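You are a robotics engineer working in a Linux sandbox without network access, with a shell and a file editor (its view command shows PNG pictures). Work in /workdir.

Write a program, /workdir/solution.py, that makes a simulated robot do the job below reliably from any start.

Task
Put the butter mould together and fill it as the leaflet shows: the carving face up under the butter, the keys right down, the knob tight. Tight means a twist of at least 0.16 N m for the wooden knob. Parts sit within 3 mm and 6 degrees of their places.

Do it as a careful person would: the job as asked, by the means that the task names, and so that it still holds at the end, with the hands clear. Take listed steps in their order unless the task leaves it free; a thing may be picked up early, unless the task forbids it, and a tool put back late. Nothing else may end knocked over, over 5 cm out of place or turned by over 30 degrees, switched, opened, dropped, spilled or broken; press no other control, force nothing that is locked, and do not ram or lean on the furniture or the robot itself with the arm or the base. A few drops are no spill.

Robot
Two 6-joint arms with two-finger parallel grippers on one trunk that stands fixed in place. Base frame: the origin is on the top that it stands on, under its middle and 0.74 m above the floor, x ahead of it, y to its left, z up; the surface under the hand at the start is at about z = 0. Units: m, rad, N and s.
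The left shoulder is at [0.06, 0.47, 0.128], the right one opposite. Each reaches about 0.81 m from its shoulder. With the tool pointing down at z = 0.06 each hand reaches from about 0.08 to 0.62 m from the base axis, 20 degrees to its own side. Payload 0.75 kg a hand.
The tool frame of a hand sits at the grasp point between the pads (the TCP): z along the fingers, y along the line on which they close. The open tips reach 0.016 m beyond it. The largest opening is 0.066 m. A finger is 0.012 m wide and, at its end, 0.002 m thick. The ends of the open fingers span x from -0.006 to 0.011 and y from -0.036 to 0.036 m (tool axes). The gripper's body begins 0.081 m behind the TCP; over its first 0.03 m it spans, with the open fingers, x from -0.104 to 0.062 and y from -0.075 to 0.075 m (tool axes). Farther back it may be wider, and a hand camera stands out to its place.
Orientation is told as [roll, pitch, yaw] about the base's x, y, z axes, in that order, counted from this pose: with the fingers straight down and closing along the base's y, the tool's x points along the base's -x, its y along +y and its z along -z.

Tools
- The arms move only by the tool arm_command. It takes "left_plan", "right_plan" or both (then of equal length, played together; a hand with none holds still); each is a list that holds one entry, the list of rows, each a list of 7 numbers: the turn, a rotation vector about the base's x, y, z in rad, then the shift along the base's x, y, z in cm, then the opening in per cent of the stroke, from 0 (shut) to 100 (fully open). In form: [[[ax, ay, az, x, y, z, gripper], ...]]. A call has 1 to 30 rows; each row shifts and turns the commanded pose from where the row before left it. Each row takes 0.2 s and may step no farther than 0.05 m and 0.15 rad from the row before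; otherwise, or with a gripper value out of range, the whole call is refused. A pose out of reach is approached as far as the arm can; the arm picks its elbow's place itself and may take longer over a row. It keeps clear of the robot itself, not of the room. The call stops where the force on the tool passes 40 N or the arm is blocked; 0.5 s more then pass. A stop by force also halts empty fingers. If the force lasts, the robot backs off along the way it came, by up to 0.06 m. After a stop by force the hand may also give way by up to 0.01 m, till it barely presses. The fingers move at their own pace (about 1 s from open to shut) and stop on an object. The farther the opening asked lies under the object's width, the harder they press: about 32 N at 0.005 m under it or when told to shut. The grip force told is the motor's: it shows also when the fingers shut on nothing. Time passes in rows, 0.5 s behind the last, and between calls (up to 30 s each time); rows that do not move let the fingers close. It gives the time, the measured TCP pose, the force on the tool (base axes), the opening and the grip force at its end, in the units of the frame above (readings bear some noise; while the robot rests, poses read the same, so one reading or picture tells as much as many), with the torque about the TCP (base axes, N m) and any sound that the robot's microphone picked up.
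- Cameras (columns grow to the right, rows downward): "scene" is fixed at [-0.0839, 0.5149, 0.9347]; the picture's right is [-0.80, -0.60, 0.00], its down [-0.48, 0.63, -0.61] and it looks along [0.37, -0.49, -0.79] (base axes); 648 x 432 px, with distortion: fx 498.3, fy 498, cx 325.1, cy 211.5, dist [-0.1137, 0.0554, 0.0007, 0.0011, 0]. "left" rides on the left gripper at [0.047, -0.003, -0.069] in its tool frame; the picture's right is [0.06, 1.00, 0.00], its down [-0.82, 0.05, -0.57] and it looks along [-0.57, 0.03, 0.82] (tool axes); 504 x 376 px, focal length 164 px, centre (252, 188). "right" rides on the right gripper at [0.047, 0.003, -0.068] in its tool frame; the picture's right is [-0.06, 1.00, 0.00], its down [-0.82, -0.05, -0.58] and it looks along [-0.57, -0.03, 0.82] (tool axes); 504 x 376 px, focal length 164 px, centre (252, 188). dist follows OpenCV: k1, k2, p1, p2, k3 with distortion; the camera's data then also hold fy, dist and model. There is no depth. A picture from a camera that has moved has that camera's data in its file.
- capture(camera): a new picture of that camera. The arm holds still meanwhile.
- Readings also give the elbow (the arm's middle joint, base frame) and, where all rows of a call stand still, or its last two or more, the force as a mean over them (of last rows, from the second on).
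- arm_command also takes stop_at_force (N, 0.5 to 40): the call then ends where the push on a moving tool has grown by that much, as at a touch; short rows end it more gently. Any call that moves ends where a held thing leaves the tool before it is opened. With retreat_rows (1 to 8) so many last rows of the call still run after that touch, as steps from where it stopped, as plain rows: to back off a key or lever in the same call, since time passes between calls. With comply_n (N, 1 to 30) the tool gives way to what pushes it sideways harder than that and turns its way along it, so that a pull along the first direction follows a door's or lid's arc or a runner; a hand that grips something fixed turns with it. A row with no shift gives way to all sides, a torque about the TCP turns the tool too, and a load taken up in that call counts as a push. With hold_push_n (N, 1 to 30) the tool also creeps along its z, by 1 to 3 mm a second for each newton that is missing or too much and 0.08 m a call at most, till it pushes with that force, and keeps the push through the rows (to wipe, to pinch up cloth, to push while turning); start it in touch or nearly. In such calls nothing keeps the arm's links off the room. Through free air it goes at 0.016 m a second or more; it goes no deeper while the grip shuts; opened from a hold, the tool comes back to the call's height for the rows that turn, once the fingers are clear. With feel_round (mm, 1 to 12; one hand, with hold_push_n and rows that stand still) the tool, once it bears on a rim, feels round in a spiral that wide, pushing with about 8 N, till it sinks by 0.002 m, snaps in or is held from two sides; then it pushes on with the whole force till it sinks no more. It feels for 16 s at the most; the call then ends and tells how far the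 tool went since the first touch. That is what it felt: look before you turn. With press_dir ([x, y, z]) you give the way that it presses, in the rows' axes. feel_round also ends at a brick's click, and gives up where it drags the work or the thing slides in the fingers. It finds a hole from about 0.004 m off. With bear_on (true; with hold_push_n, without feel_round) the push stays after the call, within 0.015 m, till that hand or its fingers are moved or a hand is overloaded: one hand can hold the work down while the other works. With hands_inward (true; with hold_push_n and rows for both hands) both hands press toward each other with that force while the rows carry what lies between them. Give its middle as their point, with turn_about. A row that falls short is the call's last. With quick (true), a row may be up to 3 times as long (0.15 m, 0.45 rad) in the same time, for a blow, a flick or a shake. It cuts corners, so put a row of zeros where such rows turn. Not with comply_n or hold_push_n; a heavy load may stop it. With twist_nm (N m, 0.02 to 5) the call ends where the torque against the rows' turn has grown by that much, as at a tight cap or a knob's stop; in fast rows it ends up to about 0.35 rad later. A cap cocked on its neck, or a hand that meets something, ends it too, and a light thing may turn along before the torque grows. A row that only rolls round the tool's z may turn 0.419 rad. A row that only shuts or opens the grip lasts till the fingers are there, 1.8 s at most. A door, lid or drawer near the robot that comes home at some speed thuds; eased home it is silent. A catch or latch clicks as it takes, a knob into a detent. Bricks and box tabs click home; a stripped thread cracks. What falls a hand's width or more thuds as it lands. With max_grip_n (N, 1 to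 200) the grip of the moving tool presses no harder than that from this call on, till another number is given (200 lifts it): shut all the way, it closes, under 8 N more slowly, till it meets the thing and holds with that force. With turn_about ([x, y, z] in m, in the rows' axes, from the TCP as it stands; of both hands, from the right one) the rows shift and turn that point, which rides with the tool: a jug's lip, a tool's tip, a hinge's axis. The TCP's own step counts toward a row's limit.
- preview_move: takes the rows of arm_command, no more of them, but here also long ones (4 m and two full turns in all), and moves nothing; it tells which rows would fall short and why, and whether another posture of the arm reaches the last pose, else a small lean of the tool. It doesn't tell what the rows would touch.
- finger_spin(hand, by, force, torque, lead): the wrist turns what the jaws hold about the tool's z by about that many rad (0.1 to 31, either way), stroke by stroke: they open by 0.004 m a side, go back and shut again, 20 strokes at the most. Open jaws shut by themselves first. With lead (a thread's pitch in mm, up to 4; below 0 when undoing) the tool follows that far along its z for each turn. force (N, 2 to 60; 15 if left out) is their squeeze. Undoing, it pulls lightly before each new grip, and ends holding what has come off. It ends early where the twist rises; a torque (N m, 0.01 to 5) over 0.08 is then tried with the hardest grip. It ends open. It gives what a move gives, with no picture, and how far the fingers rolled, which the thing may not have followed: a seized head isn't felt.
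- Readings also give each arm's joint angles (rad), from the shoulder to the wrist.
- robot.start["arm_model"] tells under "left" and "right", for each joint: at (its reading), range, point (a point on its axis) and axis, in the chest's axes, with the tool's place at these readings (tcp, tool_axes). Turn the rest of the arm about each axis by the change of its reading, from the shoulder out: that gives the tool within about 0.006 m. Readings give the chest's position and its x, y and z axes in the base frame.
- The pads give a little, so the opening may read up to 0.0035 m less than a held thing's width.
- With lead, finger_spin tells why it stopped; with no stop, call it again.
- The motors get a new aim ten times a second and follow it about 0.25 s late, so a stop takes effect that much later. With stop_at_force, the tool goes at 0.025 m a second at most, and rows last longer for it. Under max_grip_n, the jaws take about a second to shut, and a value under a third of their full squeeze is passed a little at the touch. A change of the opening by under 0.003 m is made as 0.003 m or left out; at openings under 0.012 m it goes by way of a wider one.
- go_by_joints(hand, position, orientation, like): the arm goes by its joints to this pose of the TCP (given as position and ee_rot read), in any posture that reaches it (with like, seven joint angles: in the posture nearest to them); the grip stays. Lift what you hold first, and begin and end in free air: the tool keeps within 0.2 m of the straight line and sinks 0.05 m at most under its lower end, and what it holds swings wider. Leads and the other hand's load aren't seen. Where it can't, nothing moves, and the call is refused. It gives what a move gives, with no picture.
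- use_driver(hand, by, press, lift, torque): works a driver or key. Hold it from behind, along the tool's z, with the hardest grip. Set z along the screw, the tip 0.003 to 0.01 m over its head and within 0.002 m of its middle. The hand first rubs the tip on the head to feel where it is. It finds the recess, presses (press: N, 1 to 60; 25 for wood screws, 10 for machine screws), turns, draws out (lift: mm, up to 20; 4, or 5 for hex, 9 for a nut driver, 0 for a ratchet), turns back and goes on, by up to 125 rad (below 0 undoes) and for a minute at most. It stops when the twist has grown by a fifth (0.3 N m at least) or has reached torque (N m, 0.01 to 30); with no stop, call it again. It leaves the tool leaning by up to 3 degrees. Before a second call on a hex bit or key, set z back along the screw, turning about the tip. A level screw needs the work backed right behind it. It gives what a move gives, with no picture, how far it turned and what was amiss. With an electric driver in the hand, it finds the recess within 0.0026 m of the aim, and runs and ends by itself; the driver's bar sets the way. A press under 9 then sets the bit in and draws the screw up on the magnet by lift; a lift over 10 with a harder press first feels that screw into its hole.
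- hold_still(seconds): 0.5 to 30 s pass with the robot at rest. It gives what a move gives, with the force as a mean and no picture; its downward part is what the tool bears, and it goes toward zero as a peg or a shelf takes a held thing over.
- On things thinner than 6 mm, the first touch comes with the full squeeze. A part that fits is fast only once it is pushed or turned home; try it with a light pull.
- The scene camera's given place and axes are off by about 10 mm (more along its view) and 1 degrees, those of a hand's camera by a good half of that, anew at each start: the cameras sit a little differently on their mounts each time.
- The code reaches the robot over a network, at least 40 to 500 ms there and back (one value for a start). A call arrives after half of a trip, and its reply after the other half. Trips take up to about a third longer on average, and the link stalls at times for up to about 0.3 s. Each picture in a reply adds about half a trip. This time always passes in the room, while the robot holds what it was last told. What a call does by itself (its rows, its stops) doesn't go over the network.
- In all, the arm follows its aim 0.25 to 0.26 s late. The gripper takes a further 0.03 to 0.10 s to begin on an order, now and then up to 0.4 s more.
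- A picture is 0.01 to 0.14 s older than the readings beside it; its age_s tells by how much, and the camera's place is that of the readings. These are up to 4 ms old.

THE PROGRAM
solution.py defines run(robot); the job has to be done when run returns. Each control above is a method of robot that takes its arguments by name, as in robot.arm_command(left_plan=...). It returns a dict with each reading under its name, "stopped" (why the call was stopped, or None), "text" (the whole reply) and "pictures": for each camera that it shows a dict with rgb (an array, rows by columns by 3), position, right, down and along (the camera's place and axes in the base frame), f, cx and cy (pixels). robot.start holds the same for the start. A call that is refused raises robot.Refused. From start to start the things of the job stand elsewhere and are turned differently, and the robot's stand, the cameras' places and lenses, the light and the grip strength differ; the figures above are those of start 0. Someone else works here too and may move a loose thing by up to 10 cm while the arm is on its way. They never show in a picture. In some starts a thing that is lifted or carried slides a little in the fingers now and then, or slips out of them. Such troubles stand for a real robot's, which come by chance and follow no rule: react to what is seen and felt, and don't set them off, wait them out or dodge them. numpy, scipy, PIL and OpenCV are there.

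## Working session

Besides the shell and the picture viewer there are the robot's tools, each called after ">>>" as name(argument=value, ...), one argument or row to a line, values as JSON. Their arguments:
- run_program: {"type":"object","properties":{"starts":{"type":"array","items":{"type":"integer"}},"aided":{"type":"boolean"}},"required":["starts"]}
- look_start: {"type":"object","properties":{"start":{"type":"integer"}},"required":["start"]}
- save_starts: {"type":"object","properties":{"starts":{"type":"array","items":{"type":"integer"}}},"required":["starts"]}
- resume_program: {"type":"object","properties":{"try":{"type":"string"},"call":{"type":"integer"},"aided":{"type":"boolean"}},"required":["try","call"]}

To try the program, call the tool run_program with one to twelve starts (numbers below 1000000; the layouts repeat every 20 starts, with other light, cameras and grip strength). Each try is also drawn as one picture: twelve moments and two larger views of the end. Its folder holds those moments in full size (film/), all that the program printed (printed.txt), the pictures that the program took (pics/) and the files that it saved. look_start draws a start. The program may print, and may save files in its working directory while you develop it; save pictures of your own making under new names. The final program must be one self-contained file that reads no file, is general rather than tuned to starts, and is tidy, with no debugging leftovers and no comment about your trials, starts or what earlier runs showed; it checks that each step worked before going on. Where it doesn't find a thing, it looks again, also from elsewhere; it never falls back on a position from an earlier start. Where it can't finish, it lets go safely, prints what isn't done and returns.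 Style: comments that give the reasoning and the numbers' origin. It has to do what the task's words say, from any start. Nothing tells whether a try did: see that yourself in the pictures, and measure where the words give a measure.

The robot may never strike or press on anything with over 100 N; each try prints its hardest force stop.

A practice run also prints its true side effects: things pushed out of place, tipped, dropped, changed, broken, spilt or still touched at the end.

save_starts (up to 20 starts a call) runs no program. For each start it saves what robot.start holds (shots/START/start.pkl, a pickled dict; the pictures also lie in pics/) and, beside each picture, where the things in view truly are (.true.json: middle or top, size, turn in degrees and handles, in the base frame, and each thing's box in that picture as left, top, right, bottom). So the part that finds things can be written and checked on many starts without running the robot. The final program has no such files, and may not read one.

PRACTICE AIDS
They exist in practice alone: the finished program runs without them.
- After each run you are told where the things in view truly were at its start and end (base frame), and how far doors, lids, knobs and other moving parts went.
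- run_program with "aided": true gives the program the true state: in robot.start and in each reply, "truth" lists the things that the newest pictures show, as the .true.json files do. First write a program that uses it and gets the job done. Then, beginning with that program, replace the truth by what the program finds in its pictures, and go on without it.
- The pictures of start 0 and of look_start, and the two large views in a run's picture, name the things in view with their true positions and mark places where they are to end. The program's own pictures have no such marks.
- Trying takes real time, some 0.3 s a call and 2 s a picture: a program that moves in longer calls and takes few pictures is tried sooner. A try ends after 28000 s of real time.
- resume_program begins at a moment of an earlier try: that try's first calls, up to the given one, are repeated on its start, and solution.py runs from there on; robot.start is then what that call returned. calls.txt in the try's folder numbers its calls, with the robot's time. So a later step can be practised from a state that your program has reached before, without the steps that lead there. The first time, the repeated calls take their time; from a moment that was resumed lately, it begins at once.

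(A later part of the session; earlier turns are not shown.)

```bash
cd /workdir; ls; ls dev; wc -l dev/g_*.py; cat dev/g_job.py
```

```text
all.txt
dev
old
pics
runs
shots
solution.py
start0
base0.py
bk.py
bk2.py
bu.pkl
bu.py
bu2.py
bu3.py
bu4.py
build.py
c1.py
c2.py
ed.py
ev.py
fm.py
fm1.py
fm2.py
fm2_0.pkl
fm2_1.pkl
fm2_l0.pkl
fm2_l1.pkl
fm3.py
fm4.py
fm5.py
fm6.py
fm7.py
g_bench.py
g_geom.py
g_hand.py
g_job.py
g_models.py
g_shape.py
g_vision.py
hb.py
holdset.py
hs.py
hv.py
kb.py
kc.py
kc2.py
kc3.py
kc4.py
kf.py
kf2.py
kn.py
lay.py
lg.py
lib.py
lk.py
mounts.pkl
mounts2.pkl
ms.py
pp.py
pr.py
replay.py
sb.py
sb2.py
sheet.py
show.py
st.py
st2.py
t1.py
t10.py
t11.py
t12.py
t13.py
t14.py
t15.py
t16.py
t17.py
t18.py
t19.py
t2.py
t20.py
t21.py
t22.py
t23.py
t24.py
t25.py
t26.py
t27.py
t28.py
t29.py
t3.py
t30.py
t31.py
t4.py
t5.py
t6.py
t7.py
t8.py
t9.py
variants.txt
viewT.pkl
x_dev.py
x_drag.py
x_drop.py
x_exp.py
x_id.py
x_id2.py
x_knob.py
x_move.py
x_sink.py
x_spin.py
x_survey.py
  458 dev/g_bench.py
  128 dev/g_geom.py
  287 dev/g_hand.py
  697 dev/g_job.py
   71 dev/g_models.py
  166 dev/g_shape.py
  229 dev/g_vision.py
 2036 total


# ---------------------------------------------------------------- handling the parts

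class Grasp:
    """How a part is taken, across its x: the width there and the fingertips' height on it (mm).

    view gives a cost for the camera's pose in the part's frame; along lists places along the part's y,
    turns the turns (degrees) after which the part looks the same.
    """

    def __init__(self, width, height, opening, view=None, along=(0,), turns=(0, 180), force=200, tip=TIP):
        self.width, self.height, self.opening = width * MM, height * MM, opening * MM
        self.view, self.along, self.turns, self.force, self.tip = view, along, turns, force, tip

    def pose(self, flip, tilt, along=0):
        R = rot(X * tilt) @ rot(Z * flip * np.pi / 2) @ DOWN
        return pose(Y * along * MM + Z * self.height - R @ self.tip, R)


def from_aside(camera):
    """From 55 mm to one side, the camera sees past a part to its foot."""
    return max(55 - abs(camera[1, 3]) / MM, 0) / 10


def with_an_end(camera):
    """Only an end shows where a side board is along its length; the picture spans 49 degrees up and down."""
    ends = apply(inv(camera), np.array([[0, -90, 62], [0, 90, 62]]) * MM)
    return max(np.arctan2(-ends[:, 1], ends[:, 2]).max() / DEG - 43, 0)


def leaning_back(camera):
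    """Leaning back by 10 degrees, the camera clears the end boards even if the block pivots in the fingers."""
    return max(np.arcsin(-camera[2, 2]) / DEG - 45, 0) / 4


GRASPS = {END_BOARD: Grasp(56, 56, 66, from_aside),
          BLOCK: Grasp(54.6, 4, 66, leaning_back, along=(-10, 10)),  # the camera then ends beyond an end board
          SIDE_BOARD: Grasp(12, 45, 30, with_an_end, along=(-30, -20, -10, 10, 20, 30)),
          KEY: Grasp(19, 59, 36, from_aside, turns=[0]),
          BUTTER: Grasp(52, 26, 66, from_aside, force=5.5),  # it dents from about 7 N on
          PRESSER: Grasp(22, 20, 40, from_aside),
          KNOB: Grasp(36, 22, 52, turns=range(0, 360, 30), tip=TIP * Z)}
TILTS, STEEP = range(-45, 46, 5), range(-55, 56, 5)  # of the tool against the part's z
STANDOFF = 0.06
AWKWARD = 8  # a plan's cost; the usual ones are under 5
ORIGIN = np.zeros(3)


def back(T, distance):
    """The tool's pose T, drawn back along the fingers."""
    return T @ pose(-distance * Z)


def lifted(T, height):
    return shifted(T, height * MM * Z)


class Worker(Bench):
    """Takes parts and leads them into their places. Its goals are poses in the plinth's frame.

    The arm is soft, about 1.2 N for each mm by which it is held back, and the plinth slides at 3 to 4 N.
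    Its force readings are far coarser than that, so a touch is told by how far the arm lags.
    """

    def __init__(self, robot):
        super().__init__(robot)
        self.trim = ORIGIN  # makes up for the way the arm misses its aim at present
        self.reviewed, self.views = True, []  # whether the mould has been checked, and in which views

    @property
    def held(self):
        return self.on_plinth(self.hand.load)

    # ------------------------------------------------------------ choosing a grasp

    def strain(self, hand, poses, opening, body):
        """A cost for going through these poses of the tool: infinite if one is out of reach or not clear."""
        cost, q = 0.0, None
        for T in poses:
            q = hand.solve(T, q)
            if q is None or min(q[2], q[4]) < 0.25:
                return np.inf
            # A nearly straight elbow makes the arm imprecise, and the wrist should keep off its stops.
            spare = (hand.chain.range[:, 1] - np.abs(q))[[3, 5]].min()
            cost = max(cost, 20 * (0.75 - q[2]), 10 * (0.3 - spare))
        room = min(self.room(hand, T, opening, [*self.others(body), self.leaflet, TRUNK]) for T in poses)
        return cost + max(8 - room / MM, 0) / 3 if room > 0 else np.inf

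    def best_route(self, hand, body, G, routes):
        """The cost of the route that is easiest with the grasp G, and that route."""
        def cost(route):
            poses = [self.plinth.T @ T @ G for T in route]
            return self.strain(hand, [*poses, back(poses[-1], 0.03)], GRASPS[body.shape].width + 8 * MM, body)
        return min(((cost(route), route) for route in routes), key=first)

    def plan(self, hand, body, routes, tilts):
        """The best (cost, turn of the part's own axes, grasp) for taking it along one of the routes."""
        grasp, best, options = GRASPS[body.shape], (np.inf, None, None), []
        for flip, tilt, along in itertools.product((-1, 1), tilts, grasp.along):
            G = grasp.pose(flip, tilt * DEG, along)
            options.append(((tilt / 30) ** 2 + abs(along) / 30 + (grasp.view(G @ hand.mount) if grasp.view else 0), G))

        def taking(T):
            return self.strain(hand, [T, back(T, STANDOFF), lifted(T, 40)], grasp.opening, body)

        for cost, G in sorted(options, key=first):
            if cost < best[0]:
                here, turn = min((taking(body.T @ pose(yaw=t * DEG) @ G), t * DEG) for t in grasp.turns)
                if cost + here < best[0]:
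                    best = min(best, (cost + here + self.best_route(hand, body, G, routes)[0], turn, G), key=first)
        return best

    def choose(self, shape, routes, hands, tilts):
        """The best plan for a part of this shape, with its hand and part. The first hand is preferred."""
        for hand in self.hands:
            if hand.load and hand.load.shape is shape:
                cost = self.best_route(hand, hand.load, hand.grasp, routes)[0]
                return cost if hand in hands else np.inf, 0.0, hand.grasp, hand, hand.load
        # One that lies on the mould is in the way, so it comes first.
        loose = [b for b in self.loose(shape) if b.carrier] or self.loose(shape)
        best = np.inf, None, None, None, None
        for hand in hands:
            if not hand.load and best[0] > AWKWARD:
                best = min(best, *[(*self.plan(hand, b, routes, tilts), hand, b) for b in loose], key=first)
        return best

    # ------------------------------------------------------------ taking

    def fetch(self, shape, routes, hands, tilts=TILTS, direct=False):
        """Has one of the hands take a part of this shape, unless it holds one. Returns the best route.

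        If that is awkward, the part is first stood on the free table in front of the plinth, which both
        hands reach with ease.
        """
        cost, turn, G, hand, body = self.choose(shape, routes, hands, tilts)
        ways = self.ways_to_table(shape) if cost > AWKWARD and not direct and shape not in SLENDER else []
        if ways:
            self.set_down(self.fetch(shape, ways, self.hands, STEEP, direct=True)[-1])
            return self.fetch(shape, routes, hands, tilts, direct=True)
        if hand is None:
            self.put_back()
            for body in self.loose(shape):  # it may not be where it seemed to be
                self.lose(body)
            raise Trouble(f"there is no way to take the {NAMES[shape]}")
        if not hand.load:
            body.T = body.T @ pose(yaw=turn)
            self.pick(hand, body, G)
        self.use(hand)
        return self.best_route(hand, body, hand.grasp, routes)[1]

    def ways_to_table(self, shape, rest=np.eye(4)):
        spots = [place(x, y, -22, yaw * DEG) @ rest
                 for x in (-135, -165) for y in (0, -40, 40) for yaw in range(0, 360, 45)]
        standing = [b for b in self.bodies if b.carrier not in self.hands and [b] != self.loose(shape)]
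        # What lies with its top toward the plinth cannot be taken again: the mould is in the hand's way.
        return [[lifted(T, 40), T] for T in spots
                if T[0, 2] < 0.1 and all(clearance(Body(shape, self.plinth.T @ T), b) > 10 * MM for b in standing)]

    def pick(self, hand, body, G):
        grasp = GRASPS[body.shape]
        self.use(hand)
        hand.opening = grasp.opening
        hand.sync()
        hand.travel(back(body.T @ G, STANDOFF), self.ceiling)
        self.check_loose(hand, body, spread([2, 2, 0.7], [0.5, 0.5, 2]))
        hand.move(back(body.T @ G, 0.025))
        self.check_loose(hand, body, spread([1, 1, 0.5], [0.3, 0.3, 1]))
        hand.move(body.T @ G, pace=0.005)
        if norm(gap(hand.T, body.T @ G)[:3]) > 7 * MM:
            raise Trouble(f"the fingers do not get round the {body.name}")
        body.source = body.T if body.source is None else body.source
        hand.take(body, grasp.force)
        # The pads give, so the opening reads up to 3.5 mm less than the width.
        if not -4.5 * MM < hand.width - grasp.width < 2.5 * MM:
            self.lose(hand.hand_off())
            raise Trouble(f"the fingers have not closed well on the {body.name}")
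        body.score = 0.75
        self.lift()
        if body.shape is KEY:  # it shows better against the tray than against its dark holder
            hand.travel(shifted(hand.T, 0.04 * self.plinth.T[:3, 0]), self.ceiling, sink=False)
        self.look(hand)

    def lift(self):
        """Takes the load out of whatever it stands in."""
        hand, (x, y, z) = self.hand, (self.held - place(0, 0, 0))[:3, 3] / MM
        self.trim, hand.load.grounded, hand.load.fresh = ORIGIN, False, True
        if hand.load.shape is SIDE_BOARD and abs(x) < 75 and abs(y) < 30 and z < 28:
            self.bring(shifted(self.held, (np.sign(x) * 80 - x) * MM * X))  # off the tenons
        if hand.load.shape is END_BOARD and abs(x) < 10 and abs(abs(y) - SLOT_Y) < 5 and z < 0:
            self.bring(place(x, y, z + 1, yaw_of(self.held)))  # leaning, it would wedge in its slot
        if hand.load.corners[:, 2].min() < self.ceiling:
            hand.shift(35 * MM * Z, pace=0.006)

    # ------------------------------------------------------------ leading in

    def bring(self, *poses, pace=0.004, point=ORIGIN):
        """Moves the load through these poses. Returns by how many mm its point falls short of the last."""
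        self.hand.move(*[self.plinth.T @ shifted(T, self.trim) @ self.hand.grasp for T in poses], pace=pace)
        return (apply(poses[-1], point) - apply(self.held, point)) / MM

    def allow_for(self, miss):
        """Trims later aims by a part of a miss, since not all of it comes again."""
        self.trim = np.clip(self.trim + 0.6 * miss, -4 * MM, 4 * MM)

    def hover(self, where):
        """Carries the load over and comes down to the pose where(), checking on the way."""
        hand, self.trim = self.hand, ORIGIN
        hand.travel(self.plinth.T @ lifted(where(), 20) @ hand.grasp, self.ceiling, sink=False)
        self.watch(hand)
        for height in (20, 0):
            if (self.held - where())[2, 3] / MM > height * 1.7:
                self.bring(lifted(where(), height), pace=0.006)
                self.watch(hand)

    def feed(self, at, way, depths, point=ORIGIN, give=3.0):
        """Leads the load along way to at(depth), depth by depth, till it lags by give (mm) or rides up."""
        for depth in depths:
            miss = self.bring(at(depth), pace=0.0025, point=point)
            if miss @ way > give or miss[2] < -give - 1:
                break

    def enter(self, at, way, across, point=ORIGIN, needed=2.0, proof=lambda: True):
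        """Pecks at an opening till the load's point is seen to be so many mm in, and proof() agrees.

        at(depth) gives the load's pose that deep in the opening, which it enters along way. Openings
        leave 0.5 to 1 mm to each side, and arm and pictures are each good to about 0.5 mm. So the steps
        of the run-up trim the aim, and later pecks try beside it, along the axes in across.
        """
        spots = sorted(itertools.product(range(-3, 4), repeat=len(across)), key=norm)[:13]
        for spot in [spots[0], *spots]:
            aside = 0.9 * MM * np.dot(spot, across)
            self.bring(shifted(at(-7), aside))
            for depth in (-4.5, -2):
                miss = self.bring(shifted(at(depth), aside), pace=0.0025, point=point)
                if self.hand.load.grounded:  # it is aimed too low on purpose, and friction holds it back
                    miss[2] = min(miss[2] + 2, 0)
                else:
                    miss -= (miss @ way) * way
                self.allow_for(miss * MM)
            self.feed(lambda d: shifted(at(d), aside), way, np.arange(0.5, needed + 4, 1.75), point)
            self.watch(self.hand)
            if (apply(self.held, point) - apply(at(0), point)) @ way > needed * MM and proof():
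                self.trim = self.trim + aside
                return
            # Straight back first: moving aside while it touches would make it pivot.
            self.hand.shift(self.plinth.T[:3, :3] @ way * -6 * MM, pace=0.004)
        raise Trouble(f"the {self.hand.load.name} does not go in")

    def settle(self, T, press, slack):
        """Lowers the load to T and aims press mm farther. It must get to within slack mm, and drops the rest."""
        height = (self.held - T)[2, 3] / MM
        depths = np.linspace(-height, press, int(abs(height + press) / 4) + 2)[1:]
        self.feed(lambda depth: lifted(T, -depth), -Z, depths, give=max(press + 2, 4))
        self.watch(self.hand)
        if (self.held - T)[2, 3] > slack * MM:
            raise Trouble(f"the {self.hand.load.name} does not go right down")

    # ------------------------------------------------------------ letting go

    def release(self, seat, play=10 * MM):
        hand = self.hand
        hand.relax()
        body = hand.hand_off(self.plinth)
        body.seat = body.local = seat
        hand.grip(hand.width + play)
        hand.back_off()
        self.review([self.watch(hand)], body)

    def movable(self, body):
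        """Whether a seated part could be knocked out of its place, since the next part does not hold it yet."""
        lock = {END_BOARD: SIDE_BOARD, BLOCK: SIDE_BOARD, SIDE_BOARD: KEY, PRESSER: KNOB}.get(body.shape)
< truncated lines 394-515 >
...- self.held)[:3, 3] * [1, 1, 0])
            if norm(self.bring(T, pace=0.005)) > 5:
                raise Trouble("the carved block does not pass between the end boards")
            self.watch(self.hand)
        self.bring(lifted(seat, 2.5))
        self.settle(seat, 1, 4)
        self.release(seat)

    def slide_side_board(self, seat):
        """Led in askew, the board takes one tenon first; that end board then yields as it seeks the other.

        It is kept lightly pressed onto the plinth: if it rides 1 mm high, it prises up the end boards.
        """
        side, low = np.sign(seat[0, 3]), -1.5
        way = -side * X
        self.fetch(SIDE_BOARD, [[place(side * 82, 0, 30), place(side * 82, 0, 0), seat]], self.hands)
        hand = self.hand
        camera = seat @ hand.grasp @ hand.mount
        ends = sorted(self.seated(END_BOARD), key=lambda b: abs((b.seat - camera)[1, 3]))
        mortises = [end.seat[1, 3] * Y for end in ends]

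        def facing(lead, depths, height=low):
            """The board's pose so many mm onto each tenon, and in line with the lead one."""
            tips = [apply(self.on_plinth(end), np.array([side * 64, 0, 40]) * MM) + depth * MM * way
                    for end, depth in zip(ends, depths)]
            yaw = -(tips[0] - tips[1])[0] / (mortises[0] - mortises[1])[1]
            return place(*tips[lead][:2] / MM, height, yaw) @ pose(-6 * MM * way - mortises[lead])

        self.hover(lambda: facing(0, (-8, -16), 8))
        self.ground(facing(0, (-8, -16)))
        self.enter(lambda depth: facing(0, (depth, depth - 8)), way, [Y], mortises[0])
        self.enter(lambda depth: facing(1, (7.5 + depth / 3, depth)), way, [Y], mortises[1])
        self.trim = self.trim * X
        hand.grip(0, max_grip_n=10)  # in a light grip the board stays level by itself
        stalls = 0
        while stalls < 6:
            self.ground(self.held)
            # 18 mm at a time, in case the whole mould slides along.
            left = (seat - self.held)[:3, 3] @ way / MM
            depths = np.linspace(-left, min(18 - left, 1), 7 if left > 8 else 4)[1:]
            self.feed(lambda depth: lifted(shifted(seat, depth * MM * way), low), way, depths)
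            self.watch(hand)
            before, left = left, (seat - self.held)[:3, 3] @ way / MM
            if left < 1 + 0.2 * stalls:
                return self.release(seat)
            if before - left < 6:  # let go for a moment, the boards drop back from wherever they have jammed
                stalls += 1
                slid = apply(hand.grasp, TIP)[2] - GRASPS[SIDE_BOARD].height
                hand.relax()
                hand.grip(hand.width + 8 * MM)
                hand.shift(-slid * Z)
                hand.grip(0)
        raise Trouble("the side board does not slide home")

    def ground(self, T):
        """Presses the load onto the plinth at T: it turns level in the fingers, and its height is known."""
        hand = self.hand
        self.bring(place(*T[:2, 3] / MM, -4, yaw_of(T)))
        tips = apply(hand.grasp, TIP)
        T = self.held @ pose(tips, rot(X * -np.arctan2(*self.held[2, 1:3]))) @ pose(-tips)
        T[2, 3] = PLINTH_TOP
        hand.load.T, hand.load.grounded = self.plinth.T @ T, True
        self.watch(hand)

    def drive_key(self, seat):
        """The key's flat side goes to the board; its tapered end lets it start 1 mm farther out."""
        self.fetch(KEY, [[lifted(seat, 45) @ pose(5 * MM * X), seat]], self.hands[::-1])
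        board = min(self.seated(END_BOARD), key=lambda b: abs((b.seat - seat)[1, 3]))

        def in_slot(depth):
            slot = np.array([np.sign(seat[0, 3]) * 50.5, 0, 50 - depth]) * MM
            return pose(apply(self.on_plinth(board), slot), seat[:3, :3])

        self.hover(lambda: in_slot(-9) @ pose(4 * MM * X))
        # Seen end on, the key's depth is uncertain by 3 mm. It rubs in its slot, so it gets about 8 N.
        self.enter(in_slot, -Z, [Y], needed=4.5)
        self.settle(in_slot(34), 7, 6)
        self.release(seat)

    def lead_into_mould(self, shape, half, wall, T):
        """Puts one end of a part in, clear of the wall, then moves it up to that wall and lowers the other.

        half is half its length, wall how far out that end is aimed (mm; the wall is at 50), T its goal.
        """
        def tipped(end, y, z, angle):
            return place(0, end * y, z) @ pose(R=rot(-end * angle * DEG * X)) @ pose(-end * half * MM * Y)

        routes = {end: [tipped(end, 44, RIM + 25, 8), tipped(end, 44, RIM - 6, 8), T] for end in (-1, 1)}
        end = 1 if self.fetch(shape, list(routes.values()), self.hands[::-1]) is routes[1] else -1
        self.hover(lambda: tipped(end, 44, RIM + 9, 8))
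        self.enter(lambda depth: tipped(end, 44, RIM - depth, 8), -Z, [X], end * half * MM * Y)
        self.bring(tipped(end, wall, RIM - 6, 8), tipped(end, wall, RIM - 8, 0), pace=0.002)
        self.watch(self.hand)
        if apply(self.held, np.outer([-half, half], MM * Y))[:, 2].max() > place(0, 0, RIM - 3)[2, 3]:
            raise Trouble(f"an end of the {NAMES[shape]} has caught on the rim")

    def put_butter(self, seat):
        """There is no room for the fingers in the mould, so the butter slides down the last 29 mm alone."""
        low = lifted(seat, 29)
        self.lead_into_mould(BUTTER, 48, 50.5, low)
        self.settle(low, 0, 7)
        self.release(seat, 4 * MM)
        # It bounces as it lands, and has 3 mm of play.
        butter = self.seated(BUTTER)[0]
        for _ in range(4):
            miss = -self.butter_offset(butter)
            if norm(miss) < 2 * MM:
                return
            self.drag(apply(butter.T, 38 * MM * Z), self.plinth.T[:3, :3] @ miss)

    def butter_offset(self, butter):
        """How far the butter lies from the middle of the mould, to about 0.5 mm.

        A wall's rim is easily taken for its edge, so the fit sets out from all four corners. Its round
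        edges fade into the walls' shade: the fit errs by 0.4 mm, and shows 0.6 of an offset along y.
        """
        views, butter.local = self.inspect(self.hand), butter.seat
        guesses = [butter.T @ pose([x * MM, y * MM, 0]) for x in (-2.5, 2.5) for y in (-2, 2)]
        best_fit(butter, PLAY[BUTTER], views, [butter], 4, self.others(butter), guesses)
        return (butter.local[:3, 3] - 0.4 * MM) * [1, 1 / 0.6, 0]

    def drag(self, top, step):
        """Presses the shut fingers on a thing's top with about 3 N, and slides it along by step."""
        hand = self.hand
        hand.grip(0)
        T = shifted(hand.T, top - apply(hand.T, TIP))
        hand.move(lifted(T, 12))
        self.look(hand)
        for depth in np.arange(-3, 8, 1.5):
            hand.move(lifted(T, -depth), pace=0.004)
            if depth > 1 and (hand.T - T)[2, 3] / MM + depth > 2.5:
                break
        # The arm's give and the pads' creep use up 2.5 mm of the stroke.
        hand.move(shifted(lifted(T, -depth), step + 2.5 * MM * unit(step)), pace=0.01)
        hand.shift(35 * MM * Z)

    def lay_presser(self, seat):
        self.lead_into_mould(PRESSER, 49, 51.5, seat)
        self.settle(seat, 1.5, 4)
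        self.release(seat)

    def on_stud(self, height, turn=0.0):
        """The knob's pose so many mm above its seat, after this much of a stroke."""
        return lifted(self.stud, height - PITCH * turn / (2 * np.pi)) @ pose(yaw=-turn)

    def around(self, height, turn=0.0):
        return self.plinth.T @ self.on_stud(height, turn) @ UPRIGHT

    def stroke(self, height, *turns):
        self.hand.move(*[self.around(height, turn) for turn in np.linspace(*turns, 5)[1:]], pace=0.014)

    def find_stud(self, seat):
        """The presser has 2 mm of play. Its edges are easily taken for the mould's, so only its boss is fitted."""
        presser = self.seated(PRESSER)[0]
        boss = Body(BOSS, self.plinth.T @ presser.seat)
        fit(self.views, [boss], {boss: spread([1, 1, 0.3], 0.1)}, 3, self.others(presser, self.hand.load))
        return shifted(seat, self.on_plinth(boss)[:3, 3] * [1, 1, 0])

    def stand_up(self, knob):
        """Stands the knob up if it has toppled. From afar it looks much the same however it lies.

        Near the table the tool can tilt only about 50 degrees either way, so a knob that lies on its head
        is first laid on its side. Where there is no room for a tilted hand, it is first moved as it lies.
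        """
        for _ in range(5):
            middle = apply(knob.T, KNOB.centre)
            views = self.look_round(self.empty_hands(middle)[0], middle, 0.07, [knob], sink=True)
            self.lose(knob)
            if not self.locate(knob, views, middle, 0.03):
                raise Trouble("the knob is not where it was")
            lean = np.arccos(knob.T[2, 2]) / DEG
            if lean < 30:
                return
            rest, tilts = (pose(1.5 * MM * Z) @ leaning(78), range(-134, -121, 2)) if lean > 135 else (pose(), STEEP)
            if self.choose(KNOB, self.ways_to_table(KNOB, rest), self.hands, tilts)[0] == np.inf:
                rest, tilts = leaning(lean), [-lean - 20, -lean]
            self.set_down(self.fetch(KNOB, self.ways_to_table(KNOB, rest), self.hands, tilts, direct=True)[-1])
        raise Trouble("the knob does not stay upright")

    def screw_knob(self, seat):
        """The wrist turns the knob, so a hand must stand upright over the stud: the one that stretches less."""
        knob, grasp = next(b for b in self.bodies if b.shape is KNOB), GRASPS[KNOB]
        routes = [[lifted(seat, z) @ pose(yaw=yaw * DEG) for z in (28, 8)] for yaw in range(0, 360, 30)]
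        postures = [(h.solve(self.plinth.T @ T @ UPRIGHT), h, T) for h in self.hands for T, _ in routes]
        if all(q is None for q, _, _ in postures):
            raise Trouble("no hand reaches over the stud")
        q, hand, above = max(postures, key=lambda p: 0 if p[0] is None else p[0][2])
        start = pose(yaw=yaw_of(above) + TURN / 2 - hand.sign * q[5])
        self.stud = self.find_stud(seat) @ start
        if knob.seat is None:
            if not self.left.load and not self.right.load:
                self.stand_up(knob)
            self.fetch(KNOB, routes, [hand], [0])
            # The knob is round, so it may count as turned any way in the fingers.
            knob.local = knob.local @ pose(yaw=-yaw_of(UPRIGHT @ knob.local))
            hand.travel(self.around(36), self.ceiling, sink=False)
            self.views.append(self.watch(hand))
            self.stud = self.find_stud(seat) @ start
            self.hover(lambda: self.on_stud(21))
            # The stud is 11.3 mm long, and the knob slides down to 7 mm before the thread takes.
            self.enter(lambda depth: self.on_stud(11.3 - depth), -Z, [X, Y], needed=2.5, proof=self.takes_thread)
            hand.relax()
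            hand.hand_off(self.plinth)
            knob.seat = knob.local = self.on_stud(7, TURN)
            hand.grip(grasp.opening)
            hand.roll(-TURN)
        else:
            self.use(hand)
            hand.opening = grasp.opening
            hand.travel(self.around(40), self.ceiling)
        for _ in range(12):
            self.watch(hand)
            height = (knob.local - seat)[2, 3] / MM
            self.poise(self.around(height))
            # A light grip slips at about 0.15 N m, should the knob get to its seat early.
            hand.grip(0, max_grip_n=12 if height > 1.5 else 30)
            if hand.width < grasp.width - 5 * MM:
                self.lose(knob)
                raise Trouble("the knob is not on the stud")
            if height > 1.5:
                hand.roll(TURN)
            elif self.tighten():
                knob.seat = knob.local = seat
                hand.grip(grasp.opening)
                hand.back_off()
                return self.review([self.watch(hand)], knob)
            knob.seat = knob.local = self.on_stud(max(height, 1), TURN)
            hand.grip(grasp.opening)
            hand.roll(-TURN)
        raise Trouble("the knob does not get tight")

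    def poise(self, T):
        """Brings the open hand to rest at T. Once it grips, any shift of it would drag the loose presser along."""
        hand, trim = self.hand, ORIGIN
        hand.sync()
        for _ in range(5):
            hand.move(shifted(T, trim))
            hand.relax()
            miss = (T - hand.T)[:3, 3]
            if norm(miss[:2]) < 1.3 * MM and abs(miss[2]) < 3 * MM:
                return
            trim = np.clip(trim + 0.4 * miss, -3 * MM, 3 * MM)

    def takes_thread(self):
        """Gives the held knob a stroke, and tells by its place whether the thread has taken.

        It then is 6 mm above its seat. On the stud's top it gets to 8 mm, as the butter gives under the push.
        """
        hand = self.hand
        if norm((self.held - self.stud)[:2, 3]) > 3 * MM:
            return False
        height = 6.5 + (hand.grasp - UPRIGHT)[2, 3] / MM
        self.stroke(height, 0, TURN)
        self.watch(hand)
        off = (self.held - self.stud)[:3, 3] / MM
        if off[2] < 7.3 and norm(off[:2]) < 2.8:
            return True
        self.stroke(height + 1, TURN, -0.3)
        return False

    def tighten(self):
        """Turns the knob step by step through one stroke, and tells whether it has got tight.

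        On its seat the knob takes 0.7 N m more for each rad. The reading includes 0.04 N m of friction
        in the wrist and has as much noise, so three readings must show 0.26 N m on average.
        """
        turn, twists = 0.0, [0.0] * 3
        while turn < TURN - 0.2:
            step = 0.2 if twists[-1] < 0.12 else 0.04
            turn += step
            self.hand.roll(step)
            twists.append(self.hand.twist)
            # A weak grip may slip sooner, and a little less is still tight.
            if np.mean(twists[-3:]) > 0.26 or (len(twists) > 15 and np.mean(twists[-15:]) > 0.21):
                return True
        return False

    def leave(self):
        """Puts back whatever is still held, and takes both hands away."""
        with contextlib.suppress(Trouble):
            self.put_back()
        for hand in sorted(self.hands, key=lambda h: h is not self.hand):
            with contextlib.suppress(Trouble):
                self.park(hand)


def run(robot):
    job = Job(robot)
    # Each new try begins with backing off and looking; so many leave room for slips and moved parts.
    for tries in range(20):
        try:
            if tries:
                job.recover()
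            while job.advance():
                pass
            break
        except Trouble as trouble:
            print(f"Trouble: {trouble}.")
    else:
        with contextlib.suppress(Trouble):
            job.recover()
    job.leave()
    missing = [NAMES[shape] for shape, _, _ in job.due()]
    print(f"Not done: {', '.join(missing)}." if missing else "The mould is together and filled, and the knob is tight.")
```

```bash
cd /workdir; sed -n 250,395p dev/g_job.py
```

```text
    def settle(self, T, press, slack):
        """Lowers the load to T and aims press mm farther. It must get to within slack mm, and drops the rest."""
        height = (self.held - T)[2, 3] / MM
        depths = np.linspace(-height, press, int(abs(height + press) / 4) + 2)[1:]
        self.feed(lambda depth: lifted(T, -depth), -Z, depths, give=max(press + 2, 4))
        self.watch(self.hand)
        if (self.held - T)[2, 3] > slack * MM:
            raise Trouble(f"the {self.hand.load.name} does not go right down")

    # ------------------------------------------------------------ letting go

    def release(self, seat, play=10 * MM):
        hand = self.hand
        hand.relax()
        body = hand.hand_off(self.plinth)
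        body.seat = body.local = seat
        hand.grip(hand.width + play)
        hand.back_off()
        self.review([self.watch(hand)], body)

    def movable(self, body):
        """Whether a seated part could be knocked out of its place, since the next part does not hold it yet."""
        lock = {END_BOARD: SIDE_BOARD, BLOCK: SIDE_BOARD, SIDE_BOARD: KEY, PRESSER: KNOB}.get(body.shape)
        return lock is not None and all(clearance(body, other) > 3 * MM for other in self.seated(lock))

    def review(self, views=(), newest=None):
        """Checks the newest part of the mould and the movable ones, from more sides if one looks doubtful."""
        hand = self.lookout()
        views = [*views, *self.inspect(hand)]
        parts = [b for b in self.seated() if b is newest or self.movable(b)]
        doubtful = [b for b in parts if accord(views, [b], self.others(b)) < MATCH]
        if doubtful:
            views += self.inspect(hand, (-90, 90))
        for body in parts:
            if body is newest or body in doubtful:
                self.confirm(views, body)
        self.reviewed, self.views = True, views

    def set_down(self, T):
        """Stands the load at T, off the mould."""
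        hand = self.hand
        self.hover(lambda: lifted(T, 8))
        self.feed(lambda depth: lifted(T, -depth), -Z, (-4, 0, 3))
        self.look(hand)
        hand.relax()
        body = hand.hand_off()
        hand.grip(GRASPS[body.shape].opening)
        hand.back_off(0.045)
        self.check_loose(hand, body, spread([1, 1, 0.5], [0.3, 0.3, 1]))

    def put_back(self):
        """Returns whatever the hands hold to where it was taken from, or else to the free table."""
        for hand in sorted(self.hands, key=lambda h: h is not self.hand):
            if body := hand.load:
                self.use(hand)
                source = inv(self.plinth.T) @ body.source
                cost, route = self.best_route(hand, body, hand.grasp, [[lifted(source, 40), source]])
                if cost == np.inf and body.shape not in SLENDER:
                    route = self.best_route(hand, body, hand.grasp, [route, *self.ways_to_table(body.shape)])[1]
                self.set_down(route[-1])

    def recover(self):
        """Gets the hand clear after a step has failed, and finds out whether it still has its load."""
        hand, self.reviewed = self.hand, not self.seated()
        if hand.load:
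            try:
                hand.grip(0)
            except Trouble:
                self.lose(hand.hand_off())
        if hand.load:
            self.lift()
            # A part may have shifted in the fingers in a way that the pictures do not make out.
            hand.load.failures += 1
            if (hand.load.score < 0.4 or hand.load.failures % 2 == 0) and hand.load.shape not in SLENDER:
                self.put_back()
        else:
            hand.grip(max(hand.width + 10 * MM, hand.opening))
            if apply(hand.T, TIP)[2] < self.ceiling:
                hand.back_off()
        hand.sync()


# ---------------------------------------------------------------- the leaflet's steps

PITCH = 1.25  # mm, of the stud's thread: the knob sinks 1.05 mm in a stroke of 5.3 rad
TURN = 5.2  # a stroke, with the last joint's zero in its middle; that joint's stops are at 3.05
UPRIGHT = GRASPS[KNOB].pose(1, 0)
RIM = 62  # mm, the mould's height above the plinth


class Job(Worker):
    def __init__(self, robot):
        super().__init__(robot)
        self.steps = [*[(END_BOARD, place(0, end * SLOT_Y, -8), self.set_end_board) for end in (-1, 1)],
                      (BLOCK, place(0, 0, 0), self.lay_block),
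                      *[(SIDE_BOARD, place(side * 34, 0, 0), self.slide_side_board) for side in (1, -1)],
                      *[(KEY, place(side * 49.5, end * SLOT_Y, 8, np.arccos(side)), self.drive_key)
                        for end in (1, -1) for side in (1, -1)],
                      (BUTTER, place(0, 0, 12), self.put_butter),
                      (PRESSER, place(0, 0, 50), self.lay_presser),
                      (KNOB, place(0, 0, 82), self.screw_knob)]
        self.stud = None  # the knob's pose at the foot of the stud, turned as when a stroke begins

    def due(self):
        return [step for step in self.steps if all(body.seat is not step[1] for body in self.bodies)]

    def advance(self):
        """Does the next thing that is due. Tells whether there was one."""
        if not self.mapped:
            self.survey()
        elif self.astray:
            self.search_mould()
        elif self.lost and self.lookout().load:
            self.put_back()
        elif self.lost:
            body = self.lost[0]
            seat = next(seat for shape, seat, _ in self.due() if shape is body.shape)
            self.search(body, lifted(seat, 7) if body.shape is KNOB else seat)  # a knob drops as far as the thread
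        elif not self.reviewed:
            self.review()
        elif self.due():
            _, seat, step = self.due()[0]
            step(seat)
        else:
            return False
        return True

    def set_end_board(self, seat):
        self.fetch(END_BOARD, [[lifted(seat, 25), seat]], self.hands)
        self.hover(lambda: lifted(seat, 17))
        self.enter(lambda depth: lifted(seat, 8 - depth), -Z, [X, Y])
        self.settle(seat, 3, 3)
        self.release(seat)

    def lay_block(self, seat):
        """Tilted, the block has 6 mm to spare between the end boards; most goes to the end that passes a rim."""
        def tilted(angle, height, toward_low_end=0):
            middle = place(0, -np.sign(angle) * toward_low_end, height + 49.4 * abs(np.sin(angle * DEG)) + 6)
            return middle @ pose(R=rot(X * angle * DEG)) @ pose(-6 * MM * Z)

        routes = [[tilted(a, 68, -3), tilted(a, 26, 1), tilted(a, 4, 0.7), tilted(a / 2, 3), seat] for a in (-27, 27)]
        route = self.fetch(BLOCK, routes, self.hands)
        self.hover(lambda: route[0])
        for here, T in zip(route, route[1:4]):
            self.allow_for((here - self.held)[:3, 3] * [1, 1, 0])
            if norm(self.bring(T, pace=0.005)) > 5:
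```

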